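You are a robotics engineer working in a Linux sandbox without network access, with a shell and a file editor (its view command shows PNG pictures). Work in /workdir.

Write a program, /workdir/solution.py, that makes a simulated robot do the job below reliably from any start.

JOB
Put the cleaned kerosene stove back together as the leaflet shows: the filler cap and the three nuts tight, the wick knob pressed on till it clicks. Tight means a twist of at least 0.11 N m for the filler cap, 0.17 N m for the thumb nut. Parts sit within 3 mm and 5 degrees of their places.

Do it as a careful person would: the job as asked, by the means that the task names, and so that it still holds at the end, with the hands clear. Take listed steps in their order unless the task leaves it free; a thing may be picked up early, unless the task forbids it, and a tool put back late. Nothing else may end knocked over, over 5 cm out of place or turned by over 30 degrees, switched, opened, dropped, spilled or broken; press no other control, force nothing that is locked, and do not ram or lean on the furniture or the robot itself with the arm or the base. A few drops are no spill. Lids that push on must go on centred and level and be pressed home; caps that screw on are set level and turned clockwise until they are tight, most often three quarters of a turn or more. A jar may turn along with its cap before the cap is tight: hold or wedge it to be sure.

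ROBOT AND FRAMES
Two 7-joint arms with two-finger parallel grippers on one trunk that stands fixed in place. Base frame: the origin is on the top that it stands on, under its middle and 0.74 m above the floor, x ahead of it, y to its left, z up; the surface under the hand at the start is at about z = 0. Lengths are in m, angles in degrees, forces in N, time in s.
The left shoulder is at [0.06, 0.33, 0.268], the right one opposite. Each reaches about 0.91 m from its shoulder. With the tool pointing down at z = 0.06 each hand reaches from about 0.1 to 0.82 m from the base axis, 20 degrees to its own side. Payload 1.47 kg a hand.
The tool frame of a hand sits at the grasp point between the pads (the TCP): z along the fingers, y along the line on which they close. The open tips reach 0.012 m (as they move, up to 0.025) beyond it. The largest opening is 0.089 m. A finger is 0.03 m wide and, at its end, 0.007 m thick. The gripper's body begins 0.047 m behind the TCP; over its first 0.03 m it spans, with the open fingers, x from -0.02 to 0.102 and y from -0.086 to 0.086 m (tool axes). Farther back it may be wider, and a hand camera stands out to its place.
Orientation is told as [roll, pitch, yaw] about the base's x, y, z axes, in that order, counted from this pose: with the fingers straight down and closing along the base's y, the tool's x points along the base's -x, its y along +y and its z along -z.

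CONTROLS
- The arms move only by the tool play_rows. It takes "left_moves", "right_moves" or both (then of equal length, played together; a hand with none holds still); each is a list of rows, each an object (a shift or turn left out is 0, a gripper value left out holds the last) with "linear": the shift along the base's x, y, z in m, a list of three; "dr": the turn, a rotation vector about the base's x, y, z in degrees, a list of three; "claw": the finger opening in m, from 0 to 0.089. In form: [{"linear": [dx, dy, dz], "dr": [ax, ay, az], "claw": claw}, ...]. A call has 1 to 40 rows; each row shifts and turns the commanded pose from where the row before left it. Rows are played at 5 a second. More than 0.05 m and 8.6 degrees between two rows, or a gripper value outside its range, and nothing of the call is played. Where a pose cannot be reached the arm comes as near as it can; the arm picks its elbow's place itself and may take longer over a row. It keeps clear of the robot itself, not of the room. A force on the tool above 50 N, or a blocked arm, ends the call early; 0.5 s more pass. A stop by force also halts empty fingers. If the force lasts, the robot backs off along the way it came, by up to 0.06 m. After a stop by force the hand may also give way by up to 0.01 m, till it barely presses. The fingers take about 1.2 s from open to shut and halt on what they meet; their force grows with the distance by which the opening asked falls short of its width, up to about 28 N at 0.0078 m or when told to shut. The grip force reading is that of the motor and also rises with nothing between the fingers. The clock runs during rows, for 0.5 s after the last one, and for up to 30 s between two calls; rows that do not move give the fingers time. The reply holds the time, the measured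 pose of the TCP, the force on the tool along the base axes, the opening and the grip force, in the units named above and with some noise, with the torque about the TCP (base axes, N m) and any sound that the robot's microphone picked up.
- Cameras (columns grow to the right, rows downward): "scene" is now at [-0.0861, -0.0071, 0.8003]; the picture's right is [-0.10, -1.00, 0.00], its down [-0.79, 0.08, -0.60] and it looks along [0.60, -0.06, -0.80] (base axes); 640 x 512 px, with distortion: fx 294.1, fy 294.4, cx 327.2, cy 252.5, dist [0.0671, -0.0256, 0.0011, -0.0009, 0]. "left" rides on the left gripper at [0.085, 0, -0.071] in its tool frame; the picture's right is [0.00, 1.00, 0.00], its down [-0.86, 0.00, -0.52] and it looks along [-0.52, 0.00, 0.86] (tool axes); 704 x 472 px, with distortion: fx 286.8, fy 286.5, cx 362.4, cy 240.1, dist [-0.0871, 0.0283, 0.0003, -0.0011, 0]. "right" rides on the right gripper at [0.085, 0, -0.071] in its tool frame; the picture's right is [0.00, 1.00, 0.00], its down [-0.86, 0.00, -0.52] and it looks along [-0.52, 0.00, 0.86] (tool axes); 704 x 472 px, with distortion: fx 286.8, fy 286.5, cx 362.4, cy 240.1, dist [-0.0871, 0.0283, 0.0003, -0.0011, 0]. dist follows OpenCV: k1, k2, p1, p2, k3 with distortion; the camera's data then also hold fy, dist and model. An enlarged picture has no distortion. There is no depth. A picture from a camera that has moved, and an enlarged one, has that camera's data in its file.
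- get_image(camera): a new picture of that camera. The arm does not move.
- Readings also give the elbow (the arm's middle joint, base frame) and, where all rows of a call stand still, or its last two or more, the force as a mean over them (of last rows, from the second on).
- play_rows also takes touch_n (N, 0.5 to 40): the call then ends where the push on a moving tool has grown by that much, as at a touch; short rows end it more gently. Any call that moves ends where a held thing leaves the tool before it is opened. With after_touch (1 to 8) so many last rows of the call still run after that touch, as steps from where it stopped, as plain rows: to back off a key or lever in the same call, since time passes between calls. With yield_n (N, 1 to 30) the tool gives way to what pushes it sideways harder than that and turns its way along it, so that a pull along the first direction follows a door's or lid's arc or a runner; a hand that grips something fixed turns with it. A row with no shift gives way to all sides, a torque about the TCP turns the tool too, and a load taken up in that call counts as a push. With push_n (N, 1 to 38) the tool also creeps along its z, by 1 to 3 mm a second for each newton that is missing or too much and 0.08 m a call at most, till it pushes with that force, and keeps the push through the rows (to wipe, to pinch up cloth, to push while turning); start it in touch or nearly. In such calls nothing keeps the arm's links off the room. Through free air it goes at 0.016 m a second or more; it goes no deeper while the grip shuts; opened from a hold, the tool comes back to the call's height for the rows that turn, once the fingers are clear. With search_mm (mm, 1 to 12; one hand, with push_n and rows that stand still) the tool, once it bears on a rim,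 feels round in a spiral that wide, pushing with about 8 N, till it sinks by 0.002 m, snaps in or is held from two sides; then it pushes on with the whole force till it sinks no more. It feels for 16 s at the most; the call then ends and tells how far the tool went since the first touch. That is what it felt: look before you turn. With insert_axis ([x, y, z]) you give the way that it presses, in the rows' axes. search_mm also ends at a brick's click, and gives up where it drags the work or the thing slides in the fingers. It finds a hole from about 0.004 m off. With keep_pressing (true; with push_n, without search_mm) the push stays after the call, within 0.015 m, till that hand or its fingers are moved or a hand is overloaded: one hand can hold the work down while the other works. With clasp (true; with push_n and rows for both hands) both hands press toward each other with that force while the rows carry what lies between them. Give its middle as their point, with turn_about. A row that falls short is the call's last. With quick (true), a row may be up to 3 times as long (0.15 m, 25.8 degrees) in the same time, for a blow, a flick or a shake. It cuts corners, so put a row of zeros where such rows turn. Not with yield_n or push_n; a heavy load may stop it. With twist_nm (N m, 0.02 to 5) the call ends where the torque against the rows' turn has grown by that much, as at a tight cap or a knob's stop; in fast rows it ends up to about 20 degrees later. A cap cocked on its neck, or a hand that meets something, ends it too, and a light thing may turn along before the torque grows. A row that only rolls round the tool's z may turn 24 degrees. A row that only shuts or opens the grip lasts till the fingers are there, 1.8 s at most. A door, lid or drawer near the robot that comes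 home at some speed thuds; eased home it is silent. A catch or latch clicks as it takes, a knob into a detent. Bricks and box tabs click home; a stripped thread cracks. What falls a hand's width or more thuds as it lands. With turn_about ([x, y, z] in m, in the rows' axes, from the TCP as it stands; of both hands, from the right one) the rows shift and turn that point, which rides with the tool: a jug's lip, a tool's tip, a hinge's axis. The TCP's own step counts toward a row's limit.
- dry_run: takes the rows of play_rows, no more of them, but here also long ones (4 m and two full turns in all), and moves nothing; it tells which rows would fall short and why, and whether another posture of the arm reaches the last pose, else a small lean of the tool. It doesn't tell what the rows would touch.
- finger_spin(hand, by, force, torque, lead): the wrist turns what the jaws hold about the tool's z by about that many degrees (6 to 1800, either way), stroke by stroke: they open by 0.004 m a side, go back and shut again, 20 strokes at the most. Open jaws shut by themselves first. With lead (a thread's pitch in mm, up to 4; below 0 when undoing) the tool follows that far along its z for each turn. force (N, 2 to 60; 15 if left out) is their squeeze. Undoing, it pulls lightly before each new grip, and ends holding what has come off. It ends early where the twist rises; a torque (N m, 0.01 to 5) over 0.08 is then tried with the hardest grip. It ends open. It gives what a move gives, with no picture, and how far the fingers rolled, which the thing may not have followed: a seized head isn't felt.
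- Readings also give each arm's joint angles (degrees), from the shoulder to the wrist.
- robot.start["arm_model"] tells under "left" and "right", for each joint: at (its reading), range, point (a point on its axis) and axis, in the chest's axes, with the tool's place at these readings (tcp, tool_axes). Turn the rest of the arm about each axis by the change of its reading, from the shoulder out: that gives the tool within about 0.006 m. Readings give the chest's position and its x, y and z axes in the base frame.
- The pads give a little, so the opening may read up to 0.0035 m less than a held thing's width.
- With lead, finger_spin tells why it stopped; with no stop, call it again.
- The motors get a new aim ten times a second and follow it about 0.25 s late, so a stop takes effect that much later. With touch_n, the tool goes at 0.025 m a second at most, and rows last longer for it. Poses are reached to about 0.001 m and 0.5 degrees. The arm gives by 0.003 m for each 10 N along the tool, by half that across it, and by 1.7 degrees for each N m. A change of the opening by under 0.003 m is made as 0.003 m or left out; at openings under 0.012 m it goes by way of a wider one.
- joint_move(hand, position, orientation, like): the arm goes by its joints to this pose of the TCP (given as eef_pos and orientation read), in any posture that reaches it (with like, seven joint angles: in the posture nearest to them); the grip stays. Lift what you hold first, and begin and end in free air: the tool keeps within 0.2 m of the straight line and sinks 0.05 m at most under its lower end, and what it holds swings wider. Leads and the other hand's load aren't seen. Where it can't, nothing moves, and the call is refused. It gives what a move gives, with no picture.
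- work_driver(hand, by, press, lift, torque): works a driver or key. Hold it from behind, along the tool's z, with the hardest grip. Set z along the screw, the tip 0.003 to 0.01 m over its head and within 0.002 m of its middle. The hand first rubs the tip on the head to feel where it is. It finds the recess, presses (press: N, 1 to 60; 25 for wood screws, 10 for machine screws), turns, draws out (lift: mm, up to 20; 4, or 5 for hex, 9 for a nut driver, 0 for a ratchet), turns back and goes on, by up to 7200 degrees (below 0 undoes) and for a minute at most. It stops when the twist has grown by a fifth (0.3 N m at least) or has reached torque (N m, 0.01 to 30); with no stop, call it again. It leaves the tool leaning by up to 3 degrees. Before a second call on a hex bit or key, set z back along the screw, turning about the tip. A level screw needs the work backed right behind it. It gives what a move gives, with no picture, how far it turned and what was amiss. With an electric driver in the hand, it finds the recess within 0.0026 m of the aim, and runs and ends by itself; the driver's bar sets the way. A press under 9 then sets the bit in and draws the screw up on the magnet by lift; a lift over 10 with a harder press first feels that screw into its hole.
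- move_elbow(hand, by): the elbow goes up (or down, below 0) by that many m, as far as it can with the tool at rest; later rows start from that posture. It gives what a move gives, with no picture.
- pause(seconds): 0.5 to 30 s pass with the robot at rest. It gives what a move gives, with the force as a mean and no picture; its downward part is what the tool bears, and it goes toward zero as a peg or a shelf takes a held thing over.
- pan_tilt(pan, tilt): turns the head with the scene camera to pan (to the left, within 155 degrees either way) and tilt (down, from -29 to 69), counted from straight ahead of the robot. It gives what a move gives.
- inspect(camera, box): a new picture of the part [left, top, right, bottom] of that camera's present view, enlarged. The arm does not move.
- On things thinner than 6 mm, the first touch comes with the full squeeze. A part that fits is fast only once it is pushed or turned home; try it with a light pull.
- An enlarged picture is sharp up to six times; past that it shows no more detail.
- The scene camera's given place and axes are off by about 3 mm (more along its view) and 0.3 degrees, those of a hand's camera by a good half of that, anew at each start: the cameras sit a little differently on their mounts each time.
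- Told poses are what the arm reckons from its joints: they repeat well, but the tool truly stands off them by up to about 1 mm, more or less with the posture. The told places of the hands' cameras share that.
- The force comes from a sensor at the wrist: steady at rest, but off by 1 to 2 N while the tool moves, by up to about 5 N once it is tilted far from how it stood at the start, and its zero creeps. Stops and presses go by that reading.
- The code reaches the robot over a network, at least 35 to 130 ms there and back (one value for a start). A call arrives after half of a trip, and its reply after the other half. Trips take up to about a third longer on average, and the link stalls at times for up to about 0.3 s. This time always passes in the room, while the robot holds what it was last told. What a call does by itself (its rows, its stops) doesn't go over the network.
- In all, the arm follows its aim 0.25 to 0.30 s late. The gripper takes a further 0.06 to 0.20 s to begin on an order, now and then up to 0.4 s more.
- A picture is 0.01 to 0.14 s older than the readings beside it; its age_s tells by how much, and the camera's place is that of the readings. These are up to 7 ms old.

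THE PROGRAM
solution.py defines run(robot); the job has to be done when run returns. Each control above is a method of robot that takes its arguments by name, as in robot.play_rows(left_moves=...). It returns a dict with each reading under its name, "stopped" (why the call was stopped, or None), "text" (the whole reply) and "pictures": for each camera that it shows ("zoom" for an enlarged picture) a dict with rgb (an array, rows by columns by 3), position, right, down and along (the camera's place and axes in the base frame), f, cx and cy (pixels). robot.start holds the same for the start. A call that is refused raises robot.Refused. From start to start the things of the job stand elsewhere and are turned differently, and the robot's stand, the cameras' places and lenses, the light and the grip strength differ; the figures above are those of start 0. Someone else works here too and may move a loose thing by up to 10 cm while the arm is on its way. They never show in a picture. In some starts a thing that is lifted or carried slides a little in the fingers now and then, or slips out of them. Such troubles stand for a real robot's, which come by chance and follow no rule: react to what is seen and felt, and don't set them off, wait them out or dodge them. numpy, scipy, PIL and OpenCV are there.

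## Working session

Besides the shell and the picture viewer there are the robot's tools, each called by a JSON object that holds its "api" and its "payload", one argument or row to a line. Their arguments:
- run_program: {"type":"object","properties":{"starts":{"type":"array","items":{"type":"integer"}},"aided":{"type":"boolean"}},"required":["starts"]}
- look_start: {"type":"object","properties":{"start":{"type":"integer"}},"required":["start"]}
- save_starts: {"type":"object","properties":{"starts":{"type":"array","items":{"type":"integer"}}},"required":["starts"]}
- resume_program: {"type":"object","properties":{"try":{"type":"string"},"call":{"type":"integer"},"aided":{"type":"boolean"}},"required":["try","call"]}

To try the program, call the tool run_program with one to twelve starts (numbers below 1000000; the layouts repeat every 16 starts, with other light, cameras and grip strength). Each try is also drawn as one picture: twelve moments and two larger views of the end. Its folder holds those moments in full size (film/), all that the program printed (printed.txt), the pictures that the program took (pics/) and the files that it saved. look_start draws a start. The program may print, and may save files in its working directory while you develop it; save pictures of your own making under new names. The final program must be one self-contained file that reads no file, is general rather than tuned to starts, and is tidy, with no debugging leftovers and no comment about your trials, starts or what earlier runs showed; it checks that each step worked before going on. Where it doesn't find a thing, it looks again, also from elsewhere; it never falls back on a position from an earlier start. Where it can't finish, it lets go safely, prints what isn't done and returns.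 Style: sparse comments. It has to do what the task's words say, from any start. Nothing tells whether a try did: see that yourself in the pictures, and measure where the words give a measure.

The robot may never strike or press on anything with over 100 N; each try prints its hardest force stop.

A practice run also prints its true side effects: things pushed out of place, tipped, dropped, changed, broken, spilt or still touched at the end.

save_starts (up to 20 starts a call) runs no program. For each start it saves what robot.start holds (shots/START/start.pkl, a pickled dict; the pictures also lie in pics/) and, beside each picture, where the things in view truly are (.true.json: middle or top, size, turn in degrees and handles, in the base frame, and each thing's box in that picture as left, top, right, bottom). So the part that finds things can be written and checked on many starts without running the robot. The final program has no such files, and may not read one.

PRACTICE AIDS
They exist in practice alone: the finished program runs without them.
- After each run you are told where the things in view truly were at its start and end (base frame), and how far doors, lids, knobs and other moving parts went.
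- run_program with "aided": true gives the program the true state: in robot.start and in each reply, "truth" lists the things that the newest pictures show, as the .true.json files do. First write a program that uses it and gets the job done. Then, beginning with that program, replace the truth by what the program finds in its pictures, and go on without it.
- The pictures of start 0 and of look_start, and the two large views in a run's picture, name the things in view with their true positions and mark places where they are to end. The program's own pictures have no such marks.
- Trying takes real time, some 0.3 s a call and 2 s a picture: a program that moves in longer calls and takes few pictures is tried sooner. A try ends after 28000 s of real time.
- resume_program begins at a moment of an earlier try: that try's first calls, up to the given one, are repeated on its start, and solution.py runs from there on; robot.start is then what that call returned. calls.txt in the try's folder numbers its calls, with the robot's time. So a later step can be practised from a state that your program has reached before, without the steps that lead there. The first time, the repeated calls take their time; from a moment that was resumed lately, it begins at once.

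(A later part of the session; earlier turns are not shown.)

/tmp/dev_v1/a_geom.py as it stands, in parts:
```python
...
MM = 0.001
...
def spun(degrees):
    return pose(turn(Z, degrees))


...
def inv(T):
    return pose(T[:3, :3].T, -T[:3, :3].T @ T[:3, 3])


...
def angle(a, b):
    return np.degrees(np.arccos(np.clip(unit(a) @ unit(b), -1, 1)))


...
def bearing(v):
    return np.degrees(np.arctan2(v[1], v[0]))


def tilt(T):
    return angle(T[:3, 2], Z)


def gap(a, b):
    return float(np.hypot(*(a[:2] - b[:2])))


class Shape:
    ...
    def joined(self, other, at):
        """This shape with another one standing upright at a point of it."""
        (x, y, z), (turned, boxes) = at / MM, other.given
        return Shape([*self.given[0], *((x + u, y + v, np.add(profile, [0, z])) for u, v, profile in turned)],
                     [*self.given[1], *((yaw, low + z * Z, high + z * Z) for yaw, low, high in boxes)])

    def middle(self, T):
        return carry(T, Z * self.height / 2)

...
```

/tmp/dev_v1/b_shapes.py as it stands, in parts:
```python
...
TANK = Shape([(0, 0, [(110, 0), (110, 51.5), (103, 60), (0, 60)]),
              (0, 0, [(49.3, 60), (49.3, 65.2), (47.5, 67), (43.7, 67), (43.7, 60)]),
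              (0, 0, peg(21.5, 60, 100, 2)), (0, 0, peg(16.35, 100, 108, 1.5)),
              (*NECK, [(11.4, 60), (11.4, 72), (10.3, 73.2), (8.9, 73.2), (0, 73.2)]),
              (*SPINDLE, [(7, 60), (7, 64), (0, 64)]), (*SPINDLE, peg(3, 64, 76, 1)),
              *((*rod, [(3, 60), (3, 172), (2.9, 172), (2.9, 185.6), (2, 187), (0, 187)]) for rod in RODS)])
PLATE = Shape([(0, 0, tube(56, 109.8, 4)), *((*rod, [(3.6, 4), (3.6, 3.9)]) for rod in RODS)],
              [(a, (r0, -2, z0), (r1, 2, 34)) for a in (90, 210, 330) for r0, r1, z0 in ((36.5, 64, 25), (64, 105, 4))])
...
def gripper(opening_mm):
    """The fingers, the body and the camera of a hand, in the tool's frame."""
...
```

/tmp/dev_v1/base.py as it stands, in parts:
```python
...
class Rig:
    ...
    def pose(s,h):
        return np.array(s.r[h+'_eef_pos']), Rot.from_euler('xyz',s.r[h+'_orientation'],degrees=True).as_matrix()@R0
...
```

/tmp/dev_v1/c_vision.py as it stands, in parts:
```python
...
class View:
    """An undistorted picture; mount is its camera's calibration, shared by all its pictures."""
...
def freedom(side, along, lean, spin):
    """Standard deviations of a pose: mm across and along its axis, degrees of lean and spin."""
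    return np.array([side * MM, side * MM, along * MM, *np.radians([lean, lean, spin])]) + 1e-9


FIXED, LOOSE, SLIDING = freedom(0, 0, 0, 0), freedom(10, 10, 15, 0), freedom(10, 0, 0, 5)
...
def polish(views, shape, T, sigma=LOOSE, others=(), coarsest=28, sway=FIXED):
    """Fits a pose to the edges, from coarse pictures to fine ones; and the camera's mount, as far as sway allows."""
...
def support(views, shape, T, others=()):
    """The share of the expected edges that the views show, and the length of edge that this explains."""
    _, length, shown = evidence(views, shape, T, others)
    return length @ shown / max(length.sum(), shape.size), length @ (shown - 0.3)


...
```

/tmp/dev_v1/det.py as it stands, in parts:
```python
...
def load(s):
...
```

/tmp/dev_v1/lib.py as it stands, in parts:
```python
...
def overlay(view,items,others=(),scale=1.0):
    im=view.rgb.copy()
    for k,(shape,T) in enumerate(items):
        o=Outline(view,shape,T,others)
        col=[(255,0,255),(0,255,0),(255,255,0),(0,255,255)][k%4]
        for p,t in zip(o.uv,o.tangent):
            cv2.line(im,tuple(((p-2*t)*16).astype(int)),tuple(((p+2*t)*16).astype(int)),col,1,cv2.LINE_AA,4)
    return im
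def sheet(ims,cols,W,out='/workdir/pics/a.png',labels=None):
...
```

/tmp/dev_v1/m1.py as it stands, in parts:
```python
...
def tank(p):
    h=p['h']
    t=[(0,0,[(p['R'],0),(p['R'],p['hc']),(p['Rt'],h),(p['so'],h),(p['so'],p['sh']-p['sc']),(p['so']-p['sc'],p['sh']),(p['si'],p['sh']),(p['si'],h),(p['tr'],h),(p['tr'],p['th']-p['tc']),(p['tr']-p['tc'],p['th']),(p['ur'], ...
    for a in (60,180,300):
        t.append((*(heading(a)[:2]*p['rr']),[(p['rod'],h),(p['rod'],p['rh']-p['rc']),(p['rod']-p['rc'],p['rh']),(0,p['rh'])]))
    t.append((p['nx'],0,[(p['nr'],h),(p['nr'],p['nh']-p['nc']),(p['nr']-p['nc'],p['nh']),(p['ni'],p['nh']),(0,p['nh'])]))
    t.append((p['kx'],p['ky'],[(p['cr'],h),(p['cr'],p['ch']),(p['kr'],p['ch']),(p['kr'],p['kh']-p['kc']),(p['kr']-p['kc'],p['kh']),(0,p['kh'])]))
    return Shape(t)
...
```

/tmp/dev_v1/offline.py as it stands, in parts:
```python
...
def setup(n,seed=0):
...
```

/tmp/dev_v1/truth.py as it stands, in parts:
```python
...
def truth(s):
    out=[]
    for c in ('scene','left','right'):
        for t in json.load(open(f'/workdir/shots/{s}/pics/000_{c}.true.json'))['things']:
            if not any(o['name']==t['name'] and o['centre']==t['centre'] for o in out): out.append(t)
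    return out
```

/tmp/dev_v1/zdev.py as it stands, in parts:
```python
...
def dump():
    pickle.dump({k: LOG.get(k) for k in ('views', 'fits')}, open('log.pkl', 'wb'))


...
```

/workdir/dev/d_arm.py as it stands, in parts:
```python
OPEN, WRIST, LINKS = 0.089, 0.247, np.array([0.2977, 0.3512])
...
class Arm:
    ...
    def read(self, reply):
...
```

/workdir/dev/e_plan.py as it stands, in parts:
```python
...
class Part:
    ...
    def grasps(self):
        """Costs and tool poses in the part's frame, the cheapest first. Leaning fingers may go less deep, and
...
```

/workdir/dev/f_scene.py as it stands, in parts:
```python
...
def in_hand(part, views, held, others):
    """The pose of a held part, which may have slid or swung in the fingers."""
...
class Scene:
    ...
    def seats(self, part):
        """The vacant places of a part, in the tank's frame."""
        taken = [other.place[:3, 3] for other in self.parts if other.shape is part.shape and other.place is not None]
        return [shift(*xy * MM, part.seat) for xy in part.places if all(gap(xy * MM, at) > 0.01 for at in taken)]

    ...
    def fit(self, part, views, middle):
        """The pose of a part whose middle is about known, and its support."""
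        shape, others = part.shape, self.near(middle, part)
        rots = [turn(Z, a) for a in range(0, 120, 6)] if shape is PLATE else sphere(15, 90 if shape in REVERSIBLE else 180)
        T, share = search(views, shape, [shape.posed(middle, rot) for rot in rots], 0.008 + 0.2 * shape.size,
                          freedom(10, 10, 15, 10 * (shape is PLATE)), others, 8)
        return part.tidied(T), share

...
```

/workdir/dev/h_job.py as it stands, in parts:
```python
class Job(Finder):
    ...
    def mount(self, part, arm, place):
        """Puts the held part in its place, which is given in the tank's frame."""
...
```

```bash
cd /workdir/dev; cat > p1.py <<'EOF'
exec(open('/workdir/dev/offline.py').read().split("if __name__")[0])
import json
class Rep:
    def __init__(s,n,run='025'):
        s.dir=f'/workdir/runs/{run}_start{n}/pics/'; s.job=setup(n); s.L,s.R=s.job.arms
    def view(s,k,arm,opening=OPEN):
        f=s.dir+'%03d_zoom.png'%k; j=json.load(open(f[:-3]+'json')); j['rgb']=cv2.imread(f)[...,::-1].copy()
        v=View(j,arm.mount); v.tool=v.told@inv(arm.eye); v.n=k
        v.hands=[(sh,v.tool) for sh in gripper(round(opening/MM))][:2]
        return v
def pr(n,T): print(n,(T[:3,3]*1e3).round(2),'yaw %.2f'%bearing(T[:3,0]),'tilt %.2f'%tilt(T))
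if __name__=='__main__':
    r=Rep(106); job=r.job; pr('true tank',job.tank)
    for arm,ks in ((r.L,(15,17,21)),(r.R,(34,37,41))):
        vs=[r.view(k,arm) for k in ks]
        T=polish(vs,TANK,job.tank,SLIDING,coarsest=40,sway=freedom(4,4,0.4,0.4)); pr(arm.name,T); print(arm.mount*1e3)
    for p in job.parts[:10]:
        p.place=job.seats(p)[0]; p.done=True; job.stove=job.stove.joined(p.shape,p.place[:3,3])
    plate=job.parts[10]
    vs=[r.view(k,r.L) for k in (614,616,618)]
    P,sh=job.fit(plate,vs,PLATE.middle(plate.at)); pr('plate',P); print(sh,[t for t in truth(106) if 'plate' in t['name']])
    pickle.dump((r.L.mount,r.R.mount,T,P),open('/tmp/p1.pkl','wb'))
    ims=[]
    for a,b,c in ((630,631,632),(635,636,637),(726,727,728),(731,732,733),(798,799,800),(861,862,863),(867,868,869)):
        wide,own,side=r.view(a,r.L,0.067),r.view(b,r.L,0.067),r.view(c,r.R)
        side.hands+=[(s_,own.tool) for s_ in gripper(67)]
        g=min(((cost+angle((own.tool@inv(g))[:3,2],Z),g) for cost,g in plate.grasps()),key=lambda x:x[0])[1]
        held=own.tool@inv(g)
        if angle(held[:3,2],Z)>5: print('?')
        # which flip: centre must be over the tank
        cands=[own.tool@inv(g) for _,g in plate.grasps()]
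        held=min(cands,key=lambda H:gap(H[:3,3],T[:3,3])*100+tilt(H))
        others=[(PLATE,held)]
        T1=polish([wide],job.stove,T,freedom(5,0,0,2),others,coarsest=40)
        T2=polish([wide,own],job.stove,T1,freedom(2,0,0,1),others,coarsest=100)
        side.mount=side.mount.copy(); m=side.mount.copy()
        polish([side],job.stove,T2,FIXED,others,coarsest=100,sway=freedom(3,0,0,0))
        H=in_hand(plate,[own,side],held,[(job.stove,T2)])
        print(a); pr('  T1',T1); pr('  T2',T2); print('  sway',(side.mount-m)[:3]*1e3); pr('  held',held); pr('  H',H); pr('  rel',inv(T2)@H)
        print('  sup',[round(support([v],job.stove,T2,[(PLATE,H)])[0],2) for v in (wide,own,side)],[round(support([v],PLATE,H)[0],2) for v in (wide,own,side)])
        if a in (635,867):
            for v in (own,side):
                v2=copy.copy(v); v2.rgb=overlay(v,[(PLATE,H)]); ims.append(overlay(v2,[(job.stove,T2)],[(PLATE,H)]))
    sheet(ims,2,950)
EOF
time python3 p1.py
```

```text
true tank [532.  16.   0.] yaw -173.00 tilt 0.00
left [533.1   15.45  -0.  ] yaw -173.64 tilt 0.00
[-0.3365  0.2121  0.4618 -1.5131 -0.3553 -0.0854]
right [532.83  16.49   0.  ] yaw -176.94 tilt 0.00
[0.1251 0.1583 1.1636 1.6186 1.3753 0.1066]
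plate [483.83 366.67  14.65] yaw 100.67 tilt 3.74
0.8189021721769253 [{'name': 'stove top plate', 'centre': [0.482, 0.367, 0.031], 'size': [0.217, 0.22, 0.034], 'yaw': 161.0, 'tilt': 4, 'foot_top_z': [0.005, 0.057], 'box': [189, 241, 256, 296]}]
630
  T1 [532.7   15.79   0.  ] yaw -179.10 tilt 0.00
  T2 [532.7   15.79   0.  ] yaw -179.07 tilt 0.00
  sway [-0.4622 -1.9176 -0.    ]
  held [534.2   17.15 207.91] yaw -22.97 tilt 0.48
  H [533.28  16.93 208.85] yaw -23.22 tilt 0.34
  rel [ -0.6   -1.13 208.85] yaw 155.85 tilt 0.34
  sup [np.float64(0.72), np.float64(0.78), np.float64(0.45)] [np.float64(0.62), np.float64(0.72), np.float64(0.68)]
635
  T1 [532.56  15.59   0.  ] yaw -177.48 tilt 0.00
  T2 [532.56  15.64   0.  ] yaw -177.51 tilt 0.00
  sway [-0.0798 -1.9591 -0.    ]
  held [533.64  16.12 208.45] yaw -25.33 tilt 0.33
  H [532.65  15.98 209.37] yaw -25.58 tilt 0.24
  rel [ -0.11  -0.34 209.37] yaw 151.93 tilt 0.24
  sup [np.float64(0.73), np.float64(0.76), np.float64(0.46)] [np.float64(0.6), np.float64(0.7), np.float64(0.69)]
726
  T1 [532.83  15.81   0.  ] yaw -177.04 tilt 0.00
  T2 [532.89  15.8    0.  ] yaw -177.03 tilt 0.00
  sway [-0.3734 -1.9019 -0.    ]
  held [531.15  12.47 209.22] yaw -28.60 tilt 0.12
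  H [530.2   12.46 210.24] yaw -28.91 tilt 0.04
  rel [  2.86   3.19 210.24] yaw 148.12 tilt 0.04
  sup [np.float64(0.74), np.float64(0.78), np.float64(0.47)] [np.float64(0.65), np.float64(0.77), np.float64(0.68)]
731
  T1 [532.66  15.75   0.  ] yaw -176.42 tilt 0.00
  T2 [532.71  15.8    0.  ] yaw -176.39 tilt 0.00
  sway [-0.2173 -1.9973 -0.    ]
  held [534.2   15.77 207.88] yaw -26.34 tilt 0.24
  H [533.08  15.63 208.58] yaw -26.63 tilt 0.37
  rel [ -0.37   0.19 208.58] yaw 149.76 tilt 0.37
  sup [np.float64(0.7), np.float64(0.76), np.float64(0.47)] [np.float64(0.59), np.float64(0.71), np.float64(0.67)]
798
  T1 [532.97  15.63   0.  ] yaw -176.67 tilt 0.00
  T2 [532.96  15.64   0.  ] yaw -176.59 tilt 0.00
  sway [-0.5097 -2.0109 -0.    ]
  held [534.22  15.06 208.22] yaw -25.84 tilt 0.41
  H [532.64  15.44 208.61] yaw -25.68 tilt 0.39
  rel [  0.34   0.18 208.61] yaw 150.91 tilt 0.39
  sup [np.float64(0.75), np.float64(0.78), np.float64(0.47)] [np.float64(0.68), np.float64(0.72), np.float64(0.68)]
861
  T1 [532.62  15.54   0.  ] yaw -175.82 tilt 0.00
  T2 [532.64  15.53   0.  ] yaw -175.77 tilt 0.00
  sway [-0.1968 -2.0533 -0.    ]
  held [533.4   15.44 206.35] yaw -25.07 tilt 0.14
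  H [531.98  15.52 209.61] yaw -25.13 tilt 0.18
  rel [  0.66  -0.04 209.61] yaw 150.64 tilt 0.18
  sup [np.float64(0.75), np.float64(0.74), np.float64(0.46)] [np.float64(0.62), np.float64(0.74), np.float64(0.7)]
867
  T1 [532.93  15.64  -0.  ] yaw -177.99 tilt 0.00
  T2 [532.93  15.67  -0.  ] yaw -178.29 tilt 0.00
  sway [-0.5067 -2.0122 -0.    ]
  held [535.2   15.84 205.19] yaw -22.76 tilt 0.22
  H [533.87  15.95 208.52] yaw -22.73 tilt 0.19
  rel [ -0.95  -0.25 208.52] yaw 155.55 tilt 0.19
  sup [np.float64(0.73), np.float64(0.71), np.float64(0.46)] [np.float64(0.7), np.float64(0.74), np.float64(0.69)]
real	0m39.935s
user	0m36.606s
sys	0m3.639s
```

View /workdir/pics/a.png

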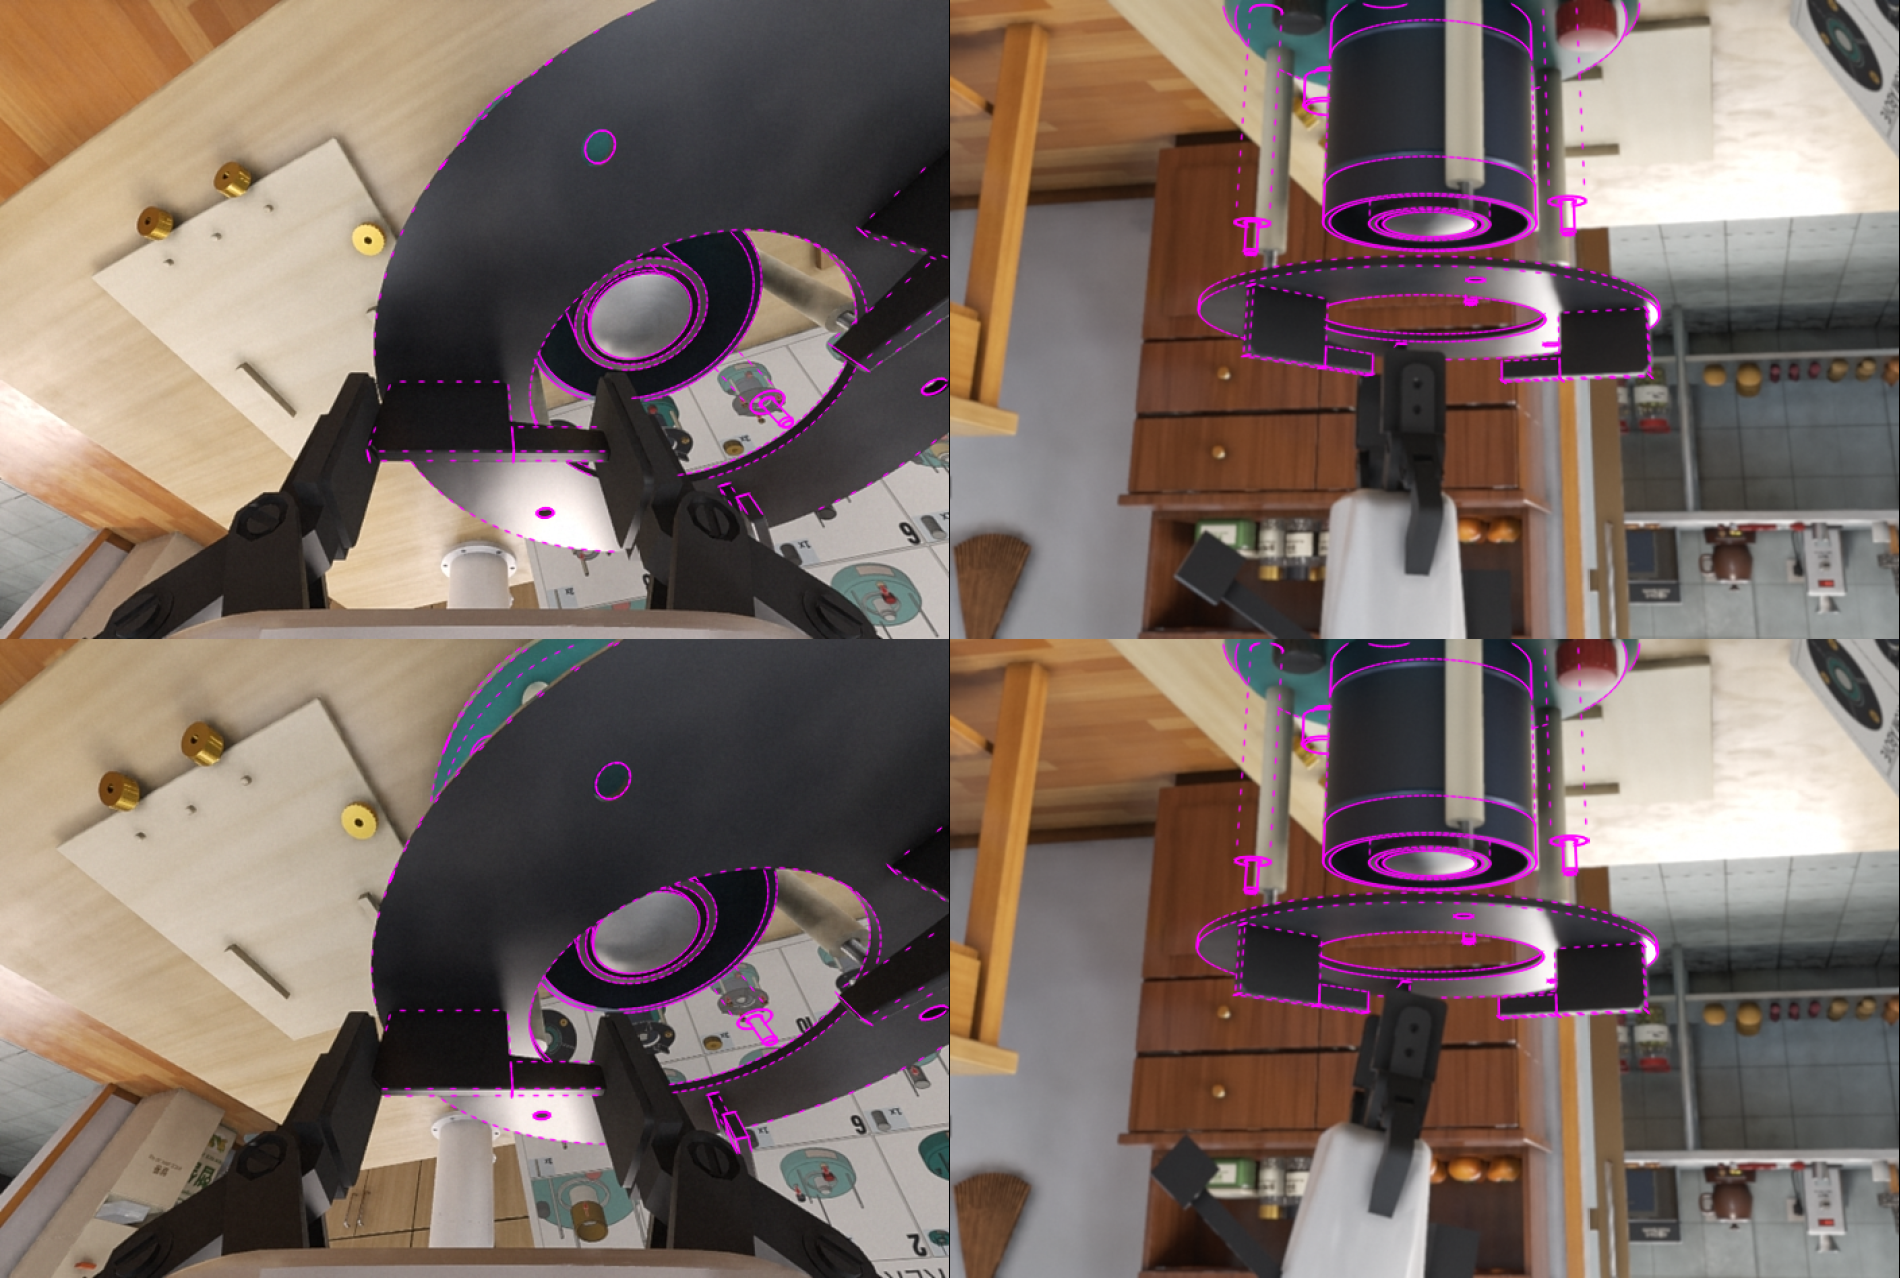

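```bash
cd /workdir/dev; python3 - <<'EOF'
s=open('p1.py').read()
s=s.replace("pr('true tank',job.tank)","job.tank=job.tank@spun(90); pr('true tank',job.tank)")
s=s.replace("pr('  held',held); pr('  H',H); ","")
s=s.replace("[round(support([v],job.stove,T2,[(PLATE,H)])[0],2) for v in (wide,own,side)],[round(support([v],PLATE,H)[0],2) for v in (wide,own,side)])","[round(float(support([v],job.stove,T2,[(PLATE,H)])[0]),2) for v in (wide,own,side)]); pr('  H',H)")
s=s.replace("print('  sway',(side.mount-m)[:3]*1e3); ","").replace("if a in (635,867)","if a in (635,)")
open('p1.py','w').write(s)
EOF
python3 p1.py
```

```text
true tank [532.  16.   0.] yaw -83.00 tilt 0.00
left [533.1   15.46   0.  ] yaw -84.31 tilt 0.00
[-0.4285 -0.0696  0.3716 -2.6036 -0.018   0.0711]
right [532.85  16.46   0.  ] yaw -84.39 tilt 0.00
[0.1886 0.0098 1.18   1.1019 1.1898 0.2381]
plate [483.83 366.66  14.78] yaw 100.68 tilt 3.72
0.8215717794464433 [{'name': 'stove top plate', 'centre': [0.482, 0.367, 0.031], 'size': [0.217, 0.22, 0.034], 'yaw': 161.0, 'tilt': 4, 'foot_top_z': [0.005, 0.057], 'box': [189, 241, 256, 296]}]
630
  T1 [532.81  15.74   0.  ] yaw -82.20 tilt 0.00
  T2 [532.8   15.76   0.  ] yaw -82.14 tilt 0.00
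  rel [ -1.06   0.74 208.81] yaw 58.91 tilt 0.36
  sup [0.72, 0.78, 0.44]
  H [533.39  16.91 208.81] yaw -23.23 tilt 0.36
635
  T1 [532.65  15.56   0.  ] yaw -87.38 tilt 0.00
  T2 [532.63  15.61   0.  ] yaw -87.40 tilt 0.00
  rel [ -0.28   0.11 209.36] yaw 61.79 tilt 0.27
  sup [0.73, 0.76, 0.45]
  H [532.73  15.89 209.36] yaw -25.61 tilt 0.27
726
  T1 [532.88  15.76   0.  ] yaw -87.03 tilt 0.00
  T2 [532.95  15.73   0.  ] yaw -87.07 tilt 0.00
  rel [  3.2   -2.76 210.26] yaw 58.15 tilt 0.06
  sup [0.74, 0.79, 0.45]
  H [530.35  12.4  210.26] yaw -28.92 tilt 0.06
731
  T1 [532.73  15.73   0.  ] yaw -88.33 tilt 0.00
  T2 [532.82  15.76   0.  ] yaw -88.94 tilt 0.00
  rel [  0.2    0.43 208.58] yaw 62.31 tilt 0.38
  sup [0.67, 0.75, 0.46]
  H [533.26  15.57 208.58] yaw -26.63 tilt 0.38
798
  T1 [533.05  15.58   0.  ] yaw -87.36 tilt 0.00
  T2 [533.06  15.58   0.  ] yaw -87.62 tilt 0.00
  rel [  0.21  -0.28 208.61] yaw 61.86 tilt 0.40
  sup [0.75, 0.78, 0.45]
  H [532.79  15.36 208.61] yaw -25.76 tilt 0.40
861
  T1 [532.68  15.49  -0.  ] yaw -85.55 tilt 0.00
  T2 [532.71  15.48  -0.  ] yaw -85.52 tilt 0.00
  rel [ -0.03  -0.61 209.62] yaw 60.37 tilt 0.18
  sup [0.72, 0.72, 0.46]
  H [532.11  15.47 209.62] yaw -25.15 tilt 0.18
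867
  T1 [533.    15.63  -0.  ] yaw -86.74 tilt 0.00
  T2 [533.01  15.65  -0.  ] yaw -86.75 tilt 0.00
  rel [ -0.19   0.98 208.53] yaw 63.99 tilt 0.22
  sup [0.71, 0.71, 0.45]
  H [533.98  15.9  208.53] yaw -22.76 tilt 0.22
```

View /workdir/pics/a.png

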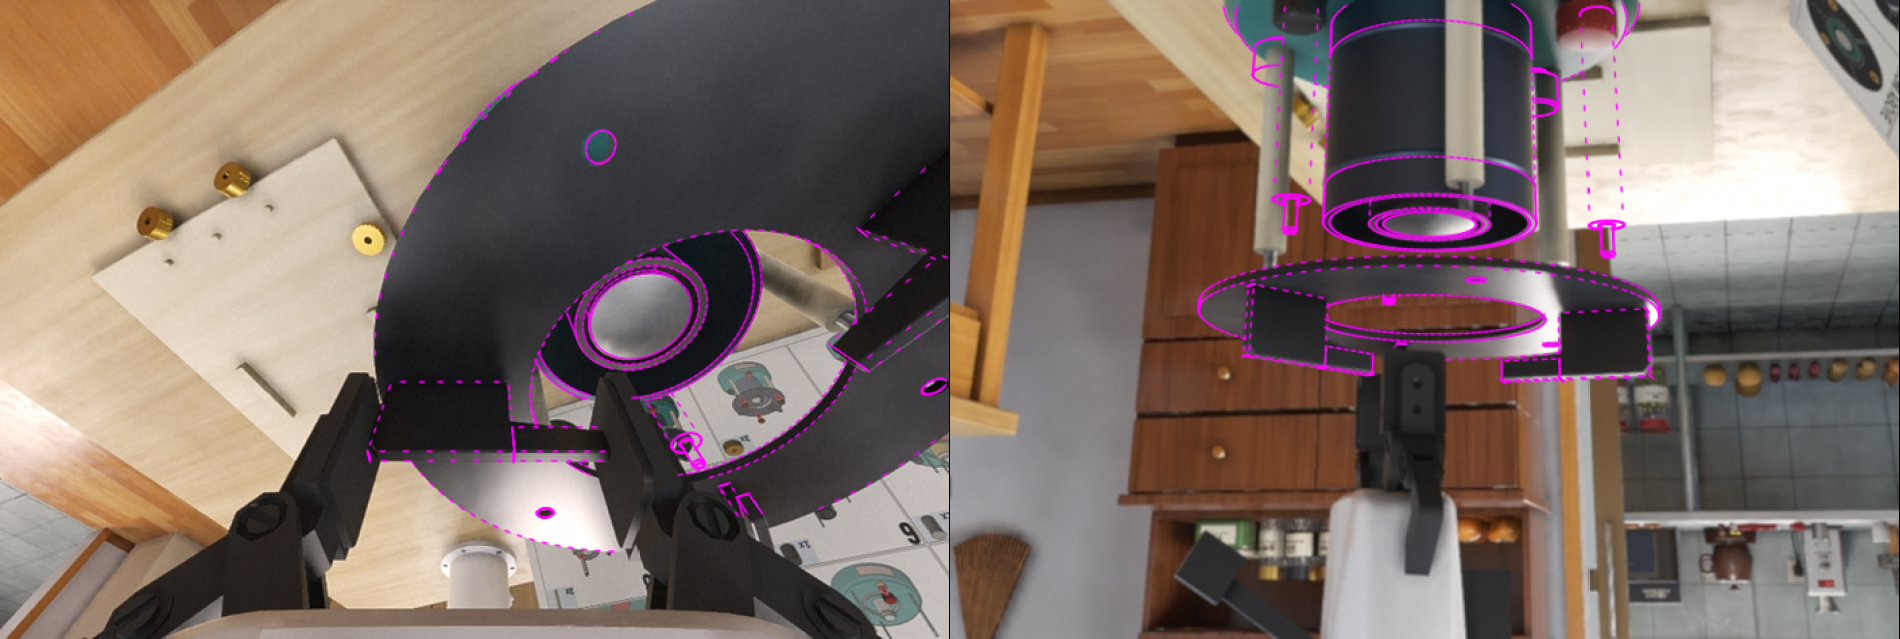

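```bash
cd /workdir/dev; python3 - <<'EOF'
s=open('p1.py').read()
s=s.replace("job.tank=job.tank@spun(90); pr('true tank',job.tank)","vs=[r.view(k,r.L) for k in (15,17,21)]; job.tank=max((job.tank@spun(a) for a in range(0,360,2)),key=lambda T:support(vs,TANK,T)[1]); pr('tank',job.tank)")
s=s.replace("print(sh,[t for t in truth(106) if 'plate' in t['name']])","")
open('p1.py','w').write(s)
EOF
python3 p1.py
```

```text
tank [532.  16.   0.] yaw 97.00 tilt 0.00
left [533.02  15.48  -0.  ] yaw 97.38 tilt 0.00
[-0.4286 -0.1378  0.6462 -2.6842 -0.1056  0.2716]
right [532.85  16.47   0.  ] yaw 97.41 tilt 0.00
[0.1929 0.2868 1.7847 2.9924 1.199  0.5647]
plate [483.8  366.67  14.65] yaw 100.65 tilt 3.74
630
  T1 [532.91  15.89   0.  ] yaw 94.69 tilt 0.00
  T2 [532.91  15.9    0.  ] yaw 94.32 tilt 0.00
  rel [  1.07  -0.54 208.69] yaw -117.54 tilt 0.27
  sup [0.71, 0.76, 0.45]
  H [533.37  17.01 208.69] yaw -23.22 tilt 0.27
635
  T1 [532.74  15.62   0.  ] yaw 97.77 tilt 0.00
  T2 [532.74  15.68   0.  ] yaw 97.78 tilt 0.00
  rel [  0.5   -0.16 209.18] yaw -123.05 tilt 0.34
  sup [0.74, 0.77, 0.63]
  H [532.82  16.2  209.18] yaw -25.27 tilt 0.34
726
  T1 [532.97  15.81   0.  ] yaw 97.67 tilt 0.00
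  T2 [533.03  15.81   0.  ] yaw 97.62 tilt 0.00
  rel [ -2.91   3.09 210.11] yaw -126.51 tilt 0.04
  sup [0.75, 0.79, 0.65]
  H [530.36  12.52 210.11] yaw -28.89 tilt 0.04
731
  T1 [532.84  15.78   0.  ] yaw 97.73 tilt 0.00
  T2 [532.88  15.83   0.  ] yaw 97.78 tilt 0.00
  rel [ -0.15  -0.39 208.49] yaw -124.38 tilt 0.28
  sup [0.71, 0.77, 0.63]
  H [533.29  15.74 208.49] yaw -26.60 tilt 0.28
798
  T1 [533.13  15.68   0.  ] yaw 97.69 tilt 0.00
  T2 [533.13  15.7    0.  ] yaw 97.69 tilt 0.00
  rel [ -0.13   0.37 208.51] yaw -123.35 tilt 0.32
  sup [0.75, 0.78, 0.63]
  H [532.77  15.52 208.51] yaw -25.66 tilt 0.32
861
  T1 [532.79  15.68  -0.  ] yaw 96.94 tilt 0.00
  T2 [532.82  15.66  -0.  ] yaw 96.92 tilt 0.00
  rel [  0.06   0.67 209.46] yaw -122.02 tilt 0.10
  sup [0.74, 0.75, 0.65]
  H [532.14  15.63 209.46] yaw -25.09 tilt 0.10
867
  T1 [533.05  15.71  -0.  ] yaw 97.85 tilt 0.00
  T2 [533.07  15.74  -0.  ] yaw 97.86 tilt 0.00
  rel [  0.18  -0.99 208.41] yaw -120.59 tilt 0.17
  sup [0.72, 0.73, 0.61]
  H [534.02  16.06 208.41] yaw -22.72 tilt 0.17
```

View /workdir/pics/a.png

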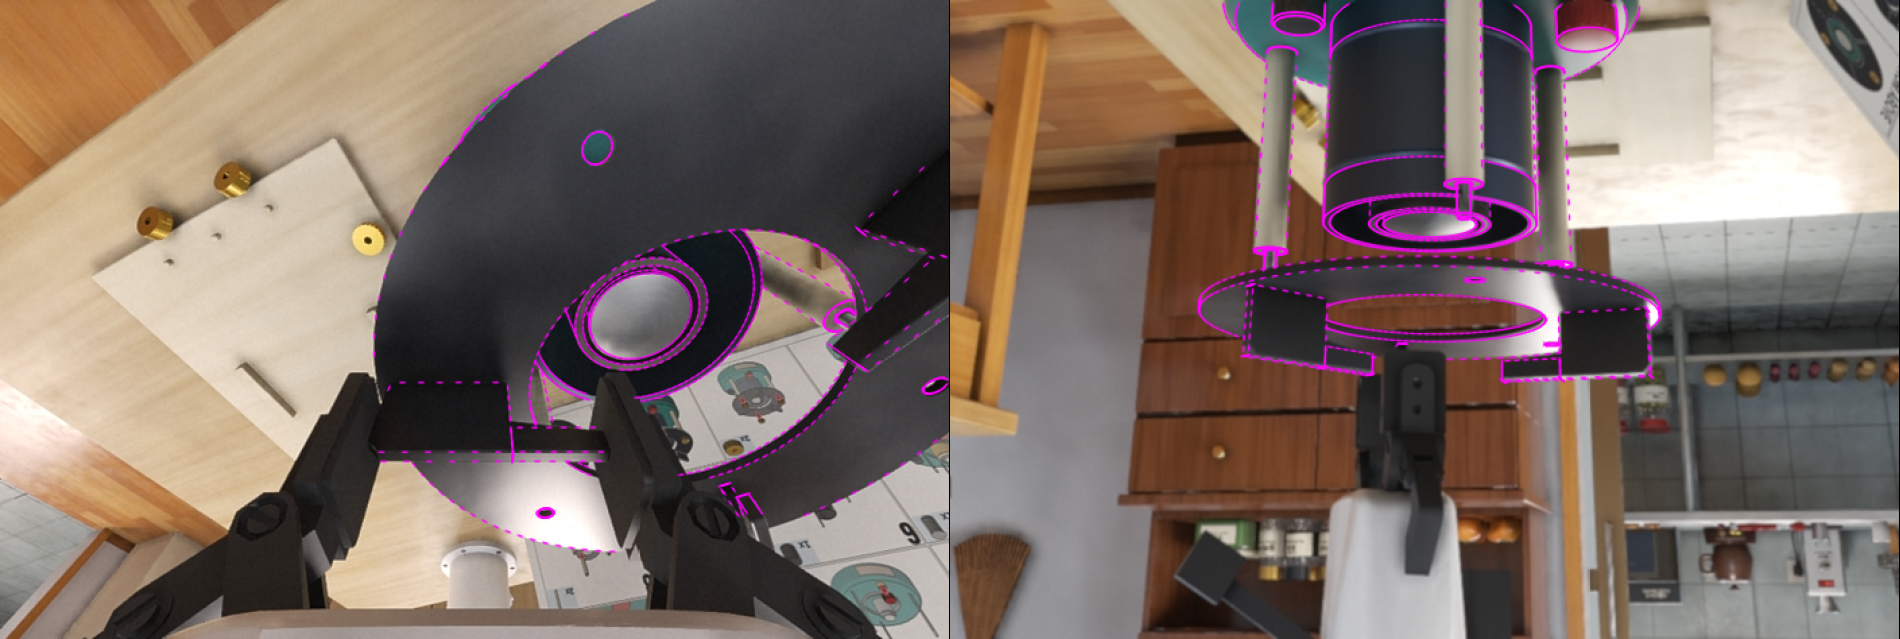

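{"api": "save_starts", "payload": {
  "starts": [96,97,98,99,100,101,102,103,104,105,107]
}}

```text
shots/96: start.pkl, pics/000_scene.true.json, pics/000_right.true.json, pics/000_left.true.json
shots/97: start.pkl, pics/000_scene.true.json, pics/000_right.true.json, pics/000_left.true.json
shots/98: start.pkl, pics/000_scene.true.json, pics/000_right.true.json, pics/000_left.true.json
shots/99: start.pkl, pics/000_scene.true.json, pics/000_right.true.json, pics/000_left.true.json
shots/100: start.pkl, pics/000_scene.true.json, pics/000_right.true.json, pics/000_left.true.json
shots/101: start.pkl, pics/000_scene.true.json, pics/000_right.true.json, pics/000_left.true.json
shots/102: start.pkl, pics/000_scene.true.json, pics/000_right.true.json, pics/000_left.true.json
shots/103: start.pkl, pics/000_scene.true.json, pics/000_right.true.json, pics/000_left.true.json
shots/104: start.pkl, pics/000_scene.true.json, pics/000_right.true.json, pics/000_left.true.json
shots/105: start.pkl, pics/000_scene.true.json, pics/000_right.true.json, pics/000_left.true.json
shots/107: start.pkl, pics/000_scene.true.json, pics/000_right.true.json, pics/000_left.true.json
```

```bash
cd /workdir/dev; grep -n "def track" -A42 f_scene.py; cat ed.py
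```

```text
146:    def track(self, arm):
147-        """Measures the stove again, as it slides easily."""
148-        views, others = [arm.look(self.tank[:3, 3] + 0.1 * Z, 0.14)], self.near(self.tank[:3, 3])[1:]
149-        if arm.part:
150-            others.append((arm.part.shape, arm.pose @ inv(arm.grasp)))
151-        T = polish(views, self.stove, self.tank, freedom(5, 0, 0, 2), others, coarsest=40)
152-        lost = support(views, self.stove, T, others)[0] < 0.22
153-        if lost and self.find_tank([arm.look(), arm.other.look()], self.tank, 0.12, 60):
154-            raise Retry("the tank has moved")
155-        self.tank = T
156-        return views[0]
157-
158-    def sight(self, arm, target):
159-        """Measures the stove, and the part in the hand over its target, from two sides."""
160-        part, shape, wide = arm.part, arm.part.shape, self.track(arm)
161-        held = arm.pose @ inv(arm.grasp)
162-        points = np.vstack([carry(held, shape.points), target])
163-        centre = (points.min(0) + points.max(0)) / 2
164-        half = np.linalg.norm(points - centre, axis=1).max()
165-        own, side = arm.look(shape.middle(held), 1.2 * shape.size + 0.015), arm.other.look(centre, half + 0.04)
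166-        stove = self.near(target)
167-        others = [*stove[1:], (shape, held)]
168-        self.tank = polish([wide, own], self.stove, self.tank, freedom(2, 0, 0, 1), others, coarsest=100)
169-        side.mount = side.mount.copy()
170-        polish([side], self.stove, self.tank, FIXED, others, coarsest=100, sway=freedom(3, 0, 0, 0))
171-        T = in_hand(part, [own, side], held, stove)
172-        arm.grasp = inv(T) @ arm.pose
173-        if angle(T[:3, 2], held[:3, 2]) > 12:
174-            raise Retry("it has turned in the fingers")
175-
176-    def sits(self, part, place, views, needed, above=0.0):
177-        """Whether the views show the part in that place on the stove, or up to so far above it."""
178-        seat = self.tank @ place
179-        others = self.near(seat[:3, 3], part)
180-        T = polish(views, part.shape, raised(seat, above / 2), freedom(3, 6, 5, 0), others)
181-        off, share = part.shape.middle(T) - part.shape.middle(seat), support(views, part.shape, T, others)[0]
182-        print('   sits', off * 1e3, round(tilt(T), 1), round(share, 2), round(colour_share(views, part.shape, T, part.tint, others), 2))
183-        return share > needed and np.hypot(*off[:2]) < 3.5 * MM and -4 * MM < off[2] < above + 3.5 * MM and tilt(T) < 5
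184-
185-    def close_ups(self, part, place, arm):
186-        """Pictures of a place on the stove from all round."""
187-        middle, half = part.shape.middle(self.tank @ place), 1.2 * part.shape.size + 0.02
188-        self.stand_by(arm.other)
def sub(f,a,b,n=1):
    s=open(f).read(); assert a in s,(f,a); open(f,'w').write(s.replace(a,b,n))
def between(f,a,b,new):
    s=open(f).read(); i=s.index(a); j=s.index(b,i) if b else len(s); open(f,'w').write(s[:i]+new+s[j:])
```

```bash
cd /workdir/dev; cat > p2.py <<'EOF'
exec(open('/workdir/dev/p1.py').read().split("if __name__=='__main__':\n    r=Rep")[0])
def nums(r): return sorted(int(f.split('/')[-1].split('_')[0]) for f in glob.glob(r.dir+'*_zoom.json'))
def where(r,k): return np.array(json.load(open(r.dir+'%03d_zoom.json'%k))['position'])
def prepare(n):
    r=Rep(n); job=r.job; ks=nums(r)
    job.tank=job.tank@spun(-90)
    cal=[k for k in ks if k<60]
    first=[r.view(k,r.L) for k in cal[2:5]]
    job.tank=max((job.tank@spun(a) for a in range(0,360,3)),key=lambda T:support(first[:2],TANK,T)[1])
    for arm,kk in ((r.L,cal[2:5]),(r.R,cal[7:10])):
        job.tank=polish([r.view(k,arm) for k in kk],TANK,job.tank,SLIDING,coarsest=40,sway=freedom(4,4,0.4,0.4))
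    for p in job.parts[:10]:
        p.place=job.seats(p)[0]; p.done=True; job.stove=job.stove.joined(p.shape,p.place[:3,3])
    plate=job.parts[10]; out=[]; gs=[g for _,g in plate.grasps()]
    for k in ks:
        if k>400 and k+1 in ks and k+2 in ks and np.linalg.norm(where(r,k)-where(r,k+1))<0.001 and abs(where(r,k+2)[1])>0.35:
            arm,other=(r.L,r.R) if where(r,k+2)[1]<0 else (r.R,r.L)
            own=r.view(k+1,arm,0.067)
            held=min((own.tool@inv(g) for g in gs),key=lambda H:gap(H[:3,3],job.tank[:3,3])*100+tilt(H)+abs(H[2,3]-0.209)*100)
            if gap(held[:3,3],job.tank[:3,3])<0.012 and abs(held[2,3]-0.209)<0.01 and support([own],PLATE,polish([own],PLATE,held,freedom(3,3,1,2)))[0]>0.45:
                out.append((k,arm,other,held))
    return r,job,plate,out
def views(r,k,arm,other):
    wide,own,side=r.view(k,arm,0.067),r.view(k+1,arm,0.067),r.view(k+2,other)
    side.hands+=[(s_,own.tool) for s_ in gripper(67)]; side.mount=side.mount.copy()
    return wide,own,side
def old(job,T,wide,own,side,others):
    T=polish([wide],job.stove,T,freedom(5,0,0,2),others,coarsest=40)
    T=polish([wide,own],job.stove,T,freedom(2,0,0,1),others,coarsest=100)
    polish([side],job.stove,T,FIXED,others,coarsest=100,sway=freedom(3,0,0,0))
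    return T
def new(job,T,wide,own,side,others):
    vs=[own,side]
    T=max((T@spun(a) for a in np.arange(-30,30,1.0)),key=lambda T:support(vs,job.stove,T,others)[1])
    return polish(vs,job.stove,T,freedom(0,0,0,1),others,coarsest=200)
if __name__=='__main__':
  for n in map(int,sys.argv[1:]):
    r,job,plate,out=prepare(n); y0=bearing(job.tank[:3,0]); dy=lambda T:(bearing(T[:3,0])-y0+60)%120-60
    for k,arm,other,held in out[:3]:
        o,w=[],[]
        for e in (0,-3,8):
            vs=views(r,k,arm,other); others=[(PLATE,held)]
            T=old(job,job.tank@spun(e),*vs,others); o.append(dy(T)); t0=time.time(); w.append(dy(new(job,T,*vs,others))); t=time.time()-t0
        print(n,k,arm.name[0],'old',np.round(o,1),'new',np.round(w,1),'held %.1f'%dy(held),'%.0fs'%t,flush=True)
EOF
export OMP_NUM_THREADS=1 OPENBLAS_NUM_THREADS=1; (python3 p2.py 96 97 98 99 100 101 > /tmp/p2a.txt 2>&1 &  python3 p2.py 102 103 104 105 106 107 > /tmp/p2b.txt 2>&1; wait); cat /tmp/p2a.txt /tmp/p2b.txt
```

```text
96 634 l old [ -3.7 -10.3   6.9] new [  1.7 -10.2   1.7] held 1.4 5s
97 568 l old [0.4 0.4 3.7] new [0.2 0.2 0.2] held 0.2 5s
98 551 l old [ 0.5  0.4 12.2] new [0.4 0.4 0.4] held -0.1 5s
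99 664 l old [-0.  -0.  12.2] new [-0.1 -0.1 -0.1] held -0.5 5s
100 525 l old [0.5 0.5 0.5] new [0.2 0.2 0.2] held 0.3 5s
101 637 l old [0.5 0.5 4.4] new [0.3 0.3 0.3] held 0.1 5s
103 542 l old [-0.  -0.   6.8] new [-0.1 -0.1 -0.2] held 0.3 5s
104 548 l old [0.9 0.9 7.9] new [0.8 0.8 0.8] held 0.3 5s
104 553 l old [0.7 0.7 6.4] new [0.5 0.5 0.6] held 0.8 5s
105 661 l old [-0.4 -0.5 12.1] new [0.1 0.1 0. ] held -0.3 5s
106 630 l old [-3.  -3.1 12. ] new [-0.1 -0.1 -0.1] held -0.4 5s
106 635 l old [ 0.4 -3.8 12. ] new [-0.1 -0.2 -0.1] held -2.7 5s
106 726 l old [ 0.2 -4.1 11.5] new [-0.  -0.1 -0.1] held -6.0 5s
107 640 l old [0.9 0.9 6.5] new [0.3 0.3 0.2] held 0.2 5s
107 645 l old [0.9 0.9 8.1] new [0.6 0.6 0.5] held 2.5 5s
107 650 l old [1.  1.  5.9] new [0.5 0.6 0.5] held 0.7 5s
```

```bash
cd /workdir/dev; cat > p3.py <<'EOF'
exec(open('/workdir/dev/p2.py').read().split("if __name__=='__main__':\n  for n in map")[0])
r,job,plate,out=prepare(96); k,arm,other,held=out[0]; others=[(PLATE,held)]
ims=[]
for e in (0,-3):
    vs=views(r,k,arm,other); m=vs[2].mount.copy()
    T=old(job,job.tank@spun(e),*vs,others); print('sway',(vs[2].mount-m)[:3]*1e3,(T[:3,3]-job.tank[:3,3])*1e3)
    for v in vs[1:]:
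        print([round(1e3*float(support([v],job.stove,pose(job.tank[:3,:3],T[:3,3])@spun(a),others)[1])) for a in range(-14,8)])
    if e: ims+=[overlay(v,[(job.stove,T)],others) for v in vs[1:]]
sheet(ims,2,800)
r,job,plate,out=prepare(102); pr('102',job.tank); print(nums(r)[:14])
EOF
python3 p3.py; cat ../runs/025_start102/printed.txt
```

```text
sway [ 0.0447 -0.2289  0.    ] [-1.0625  2.3987 -0.    ]
[474, 474, 493, 523, 541, 501, 457, 488, 523, 510, 490, 478, 467, 471, 469, 494, 557, 507, 488, 467, 503, 507]
[488, 474, 534, 503, 518, 505, 499, 479, 511, 568, 625, 657, 670, 691, 811, 931, 823, 809, 717, 673, 643, 644]
sway [-2.6138  0.4694 -0.    ] [-1.0631  2.4027 -0.    ]
[474, 473, 493, 522, 541, 501, 457, 486, 522, 504, 487, 476, 467, 474, 468, 493, 557, 507, 489, 467, 503, 507]
[304, 360, 428, 502, 588, 485, 457, 358, 346, 308, 338, 397, 387, 367, 377, 393, 425, 584, 439, 417, 386, 353]
102 [607.44  14.46  -0.  ] yaw 170.27 tilt 0.00
[8, 9, 18, 20, 24, 28, 31, 35, 37, 41, 45, 48, 49, 51]
The stove is assembled.
```

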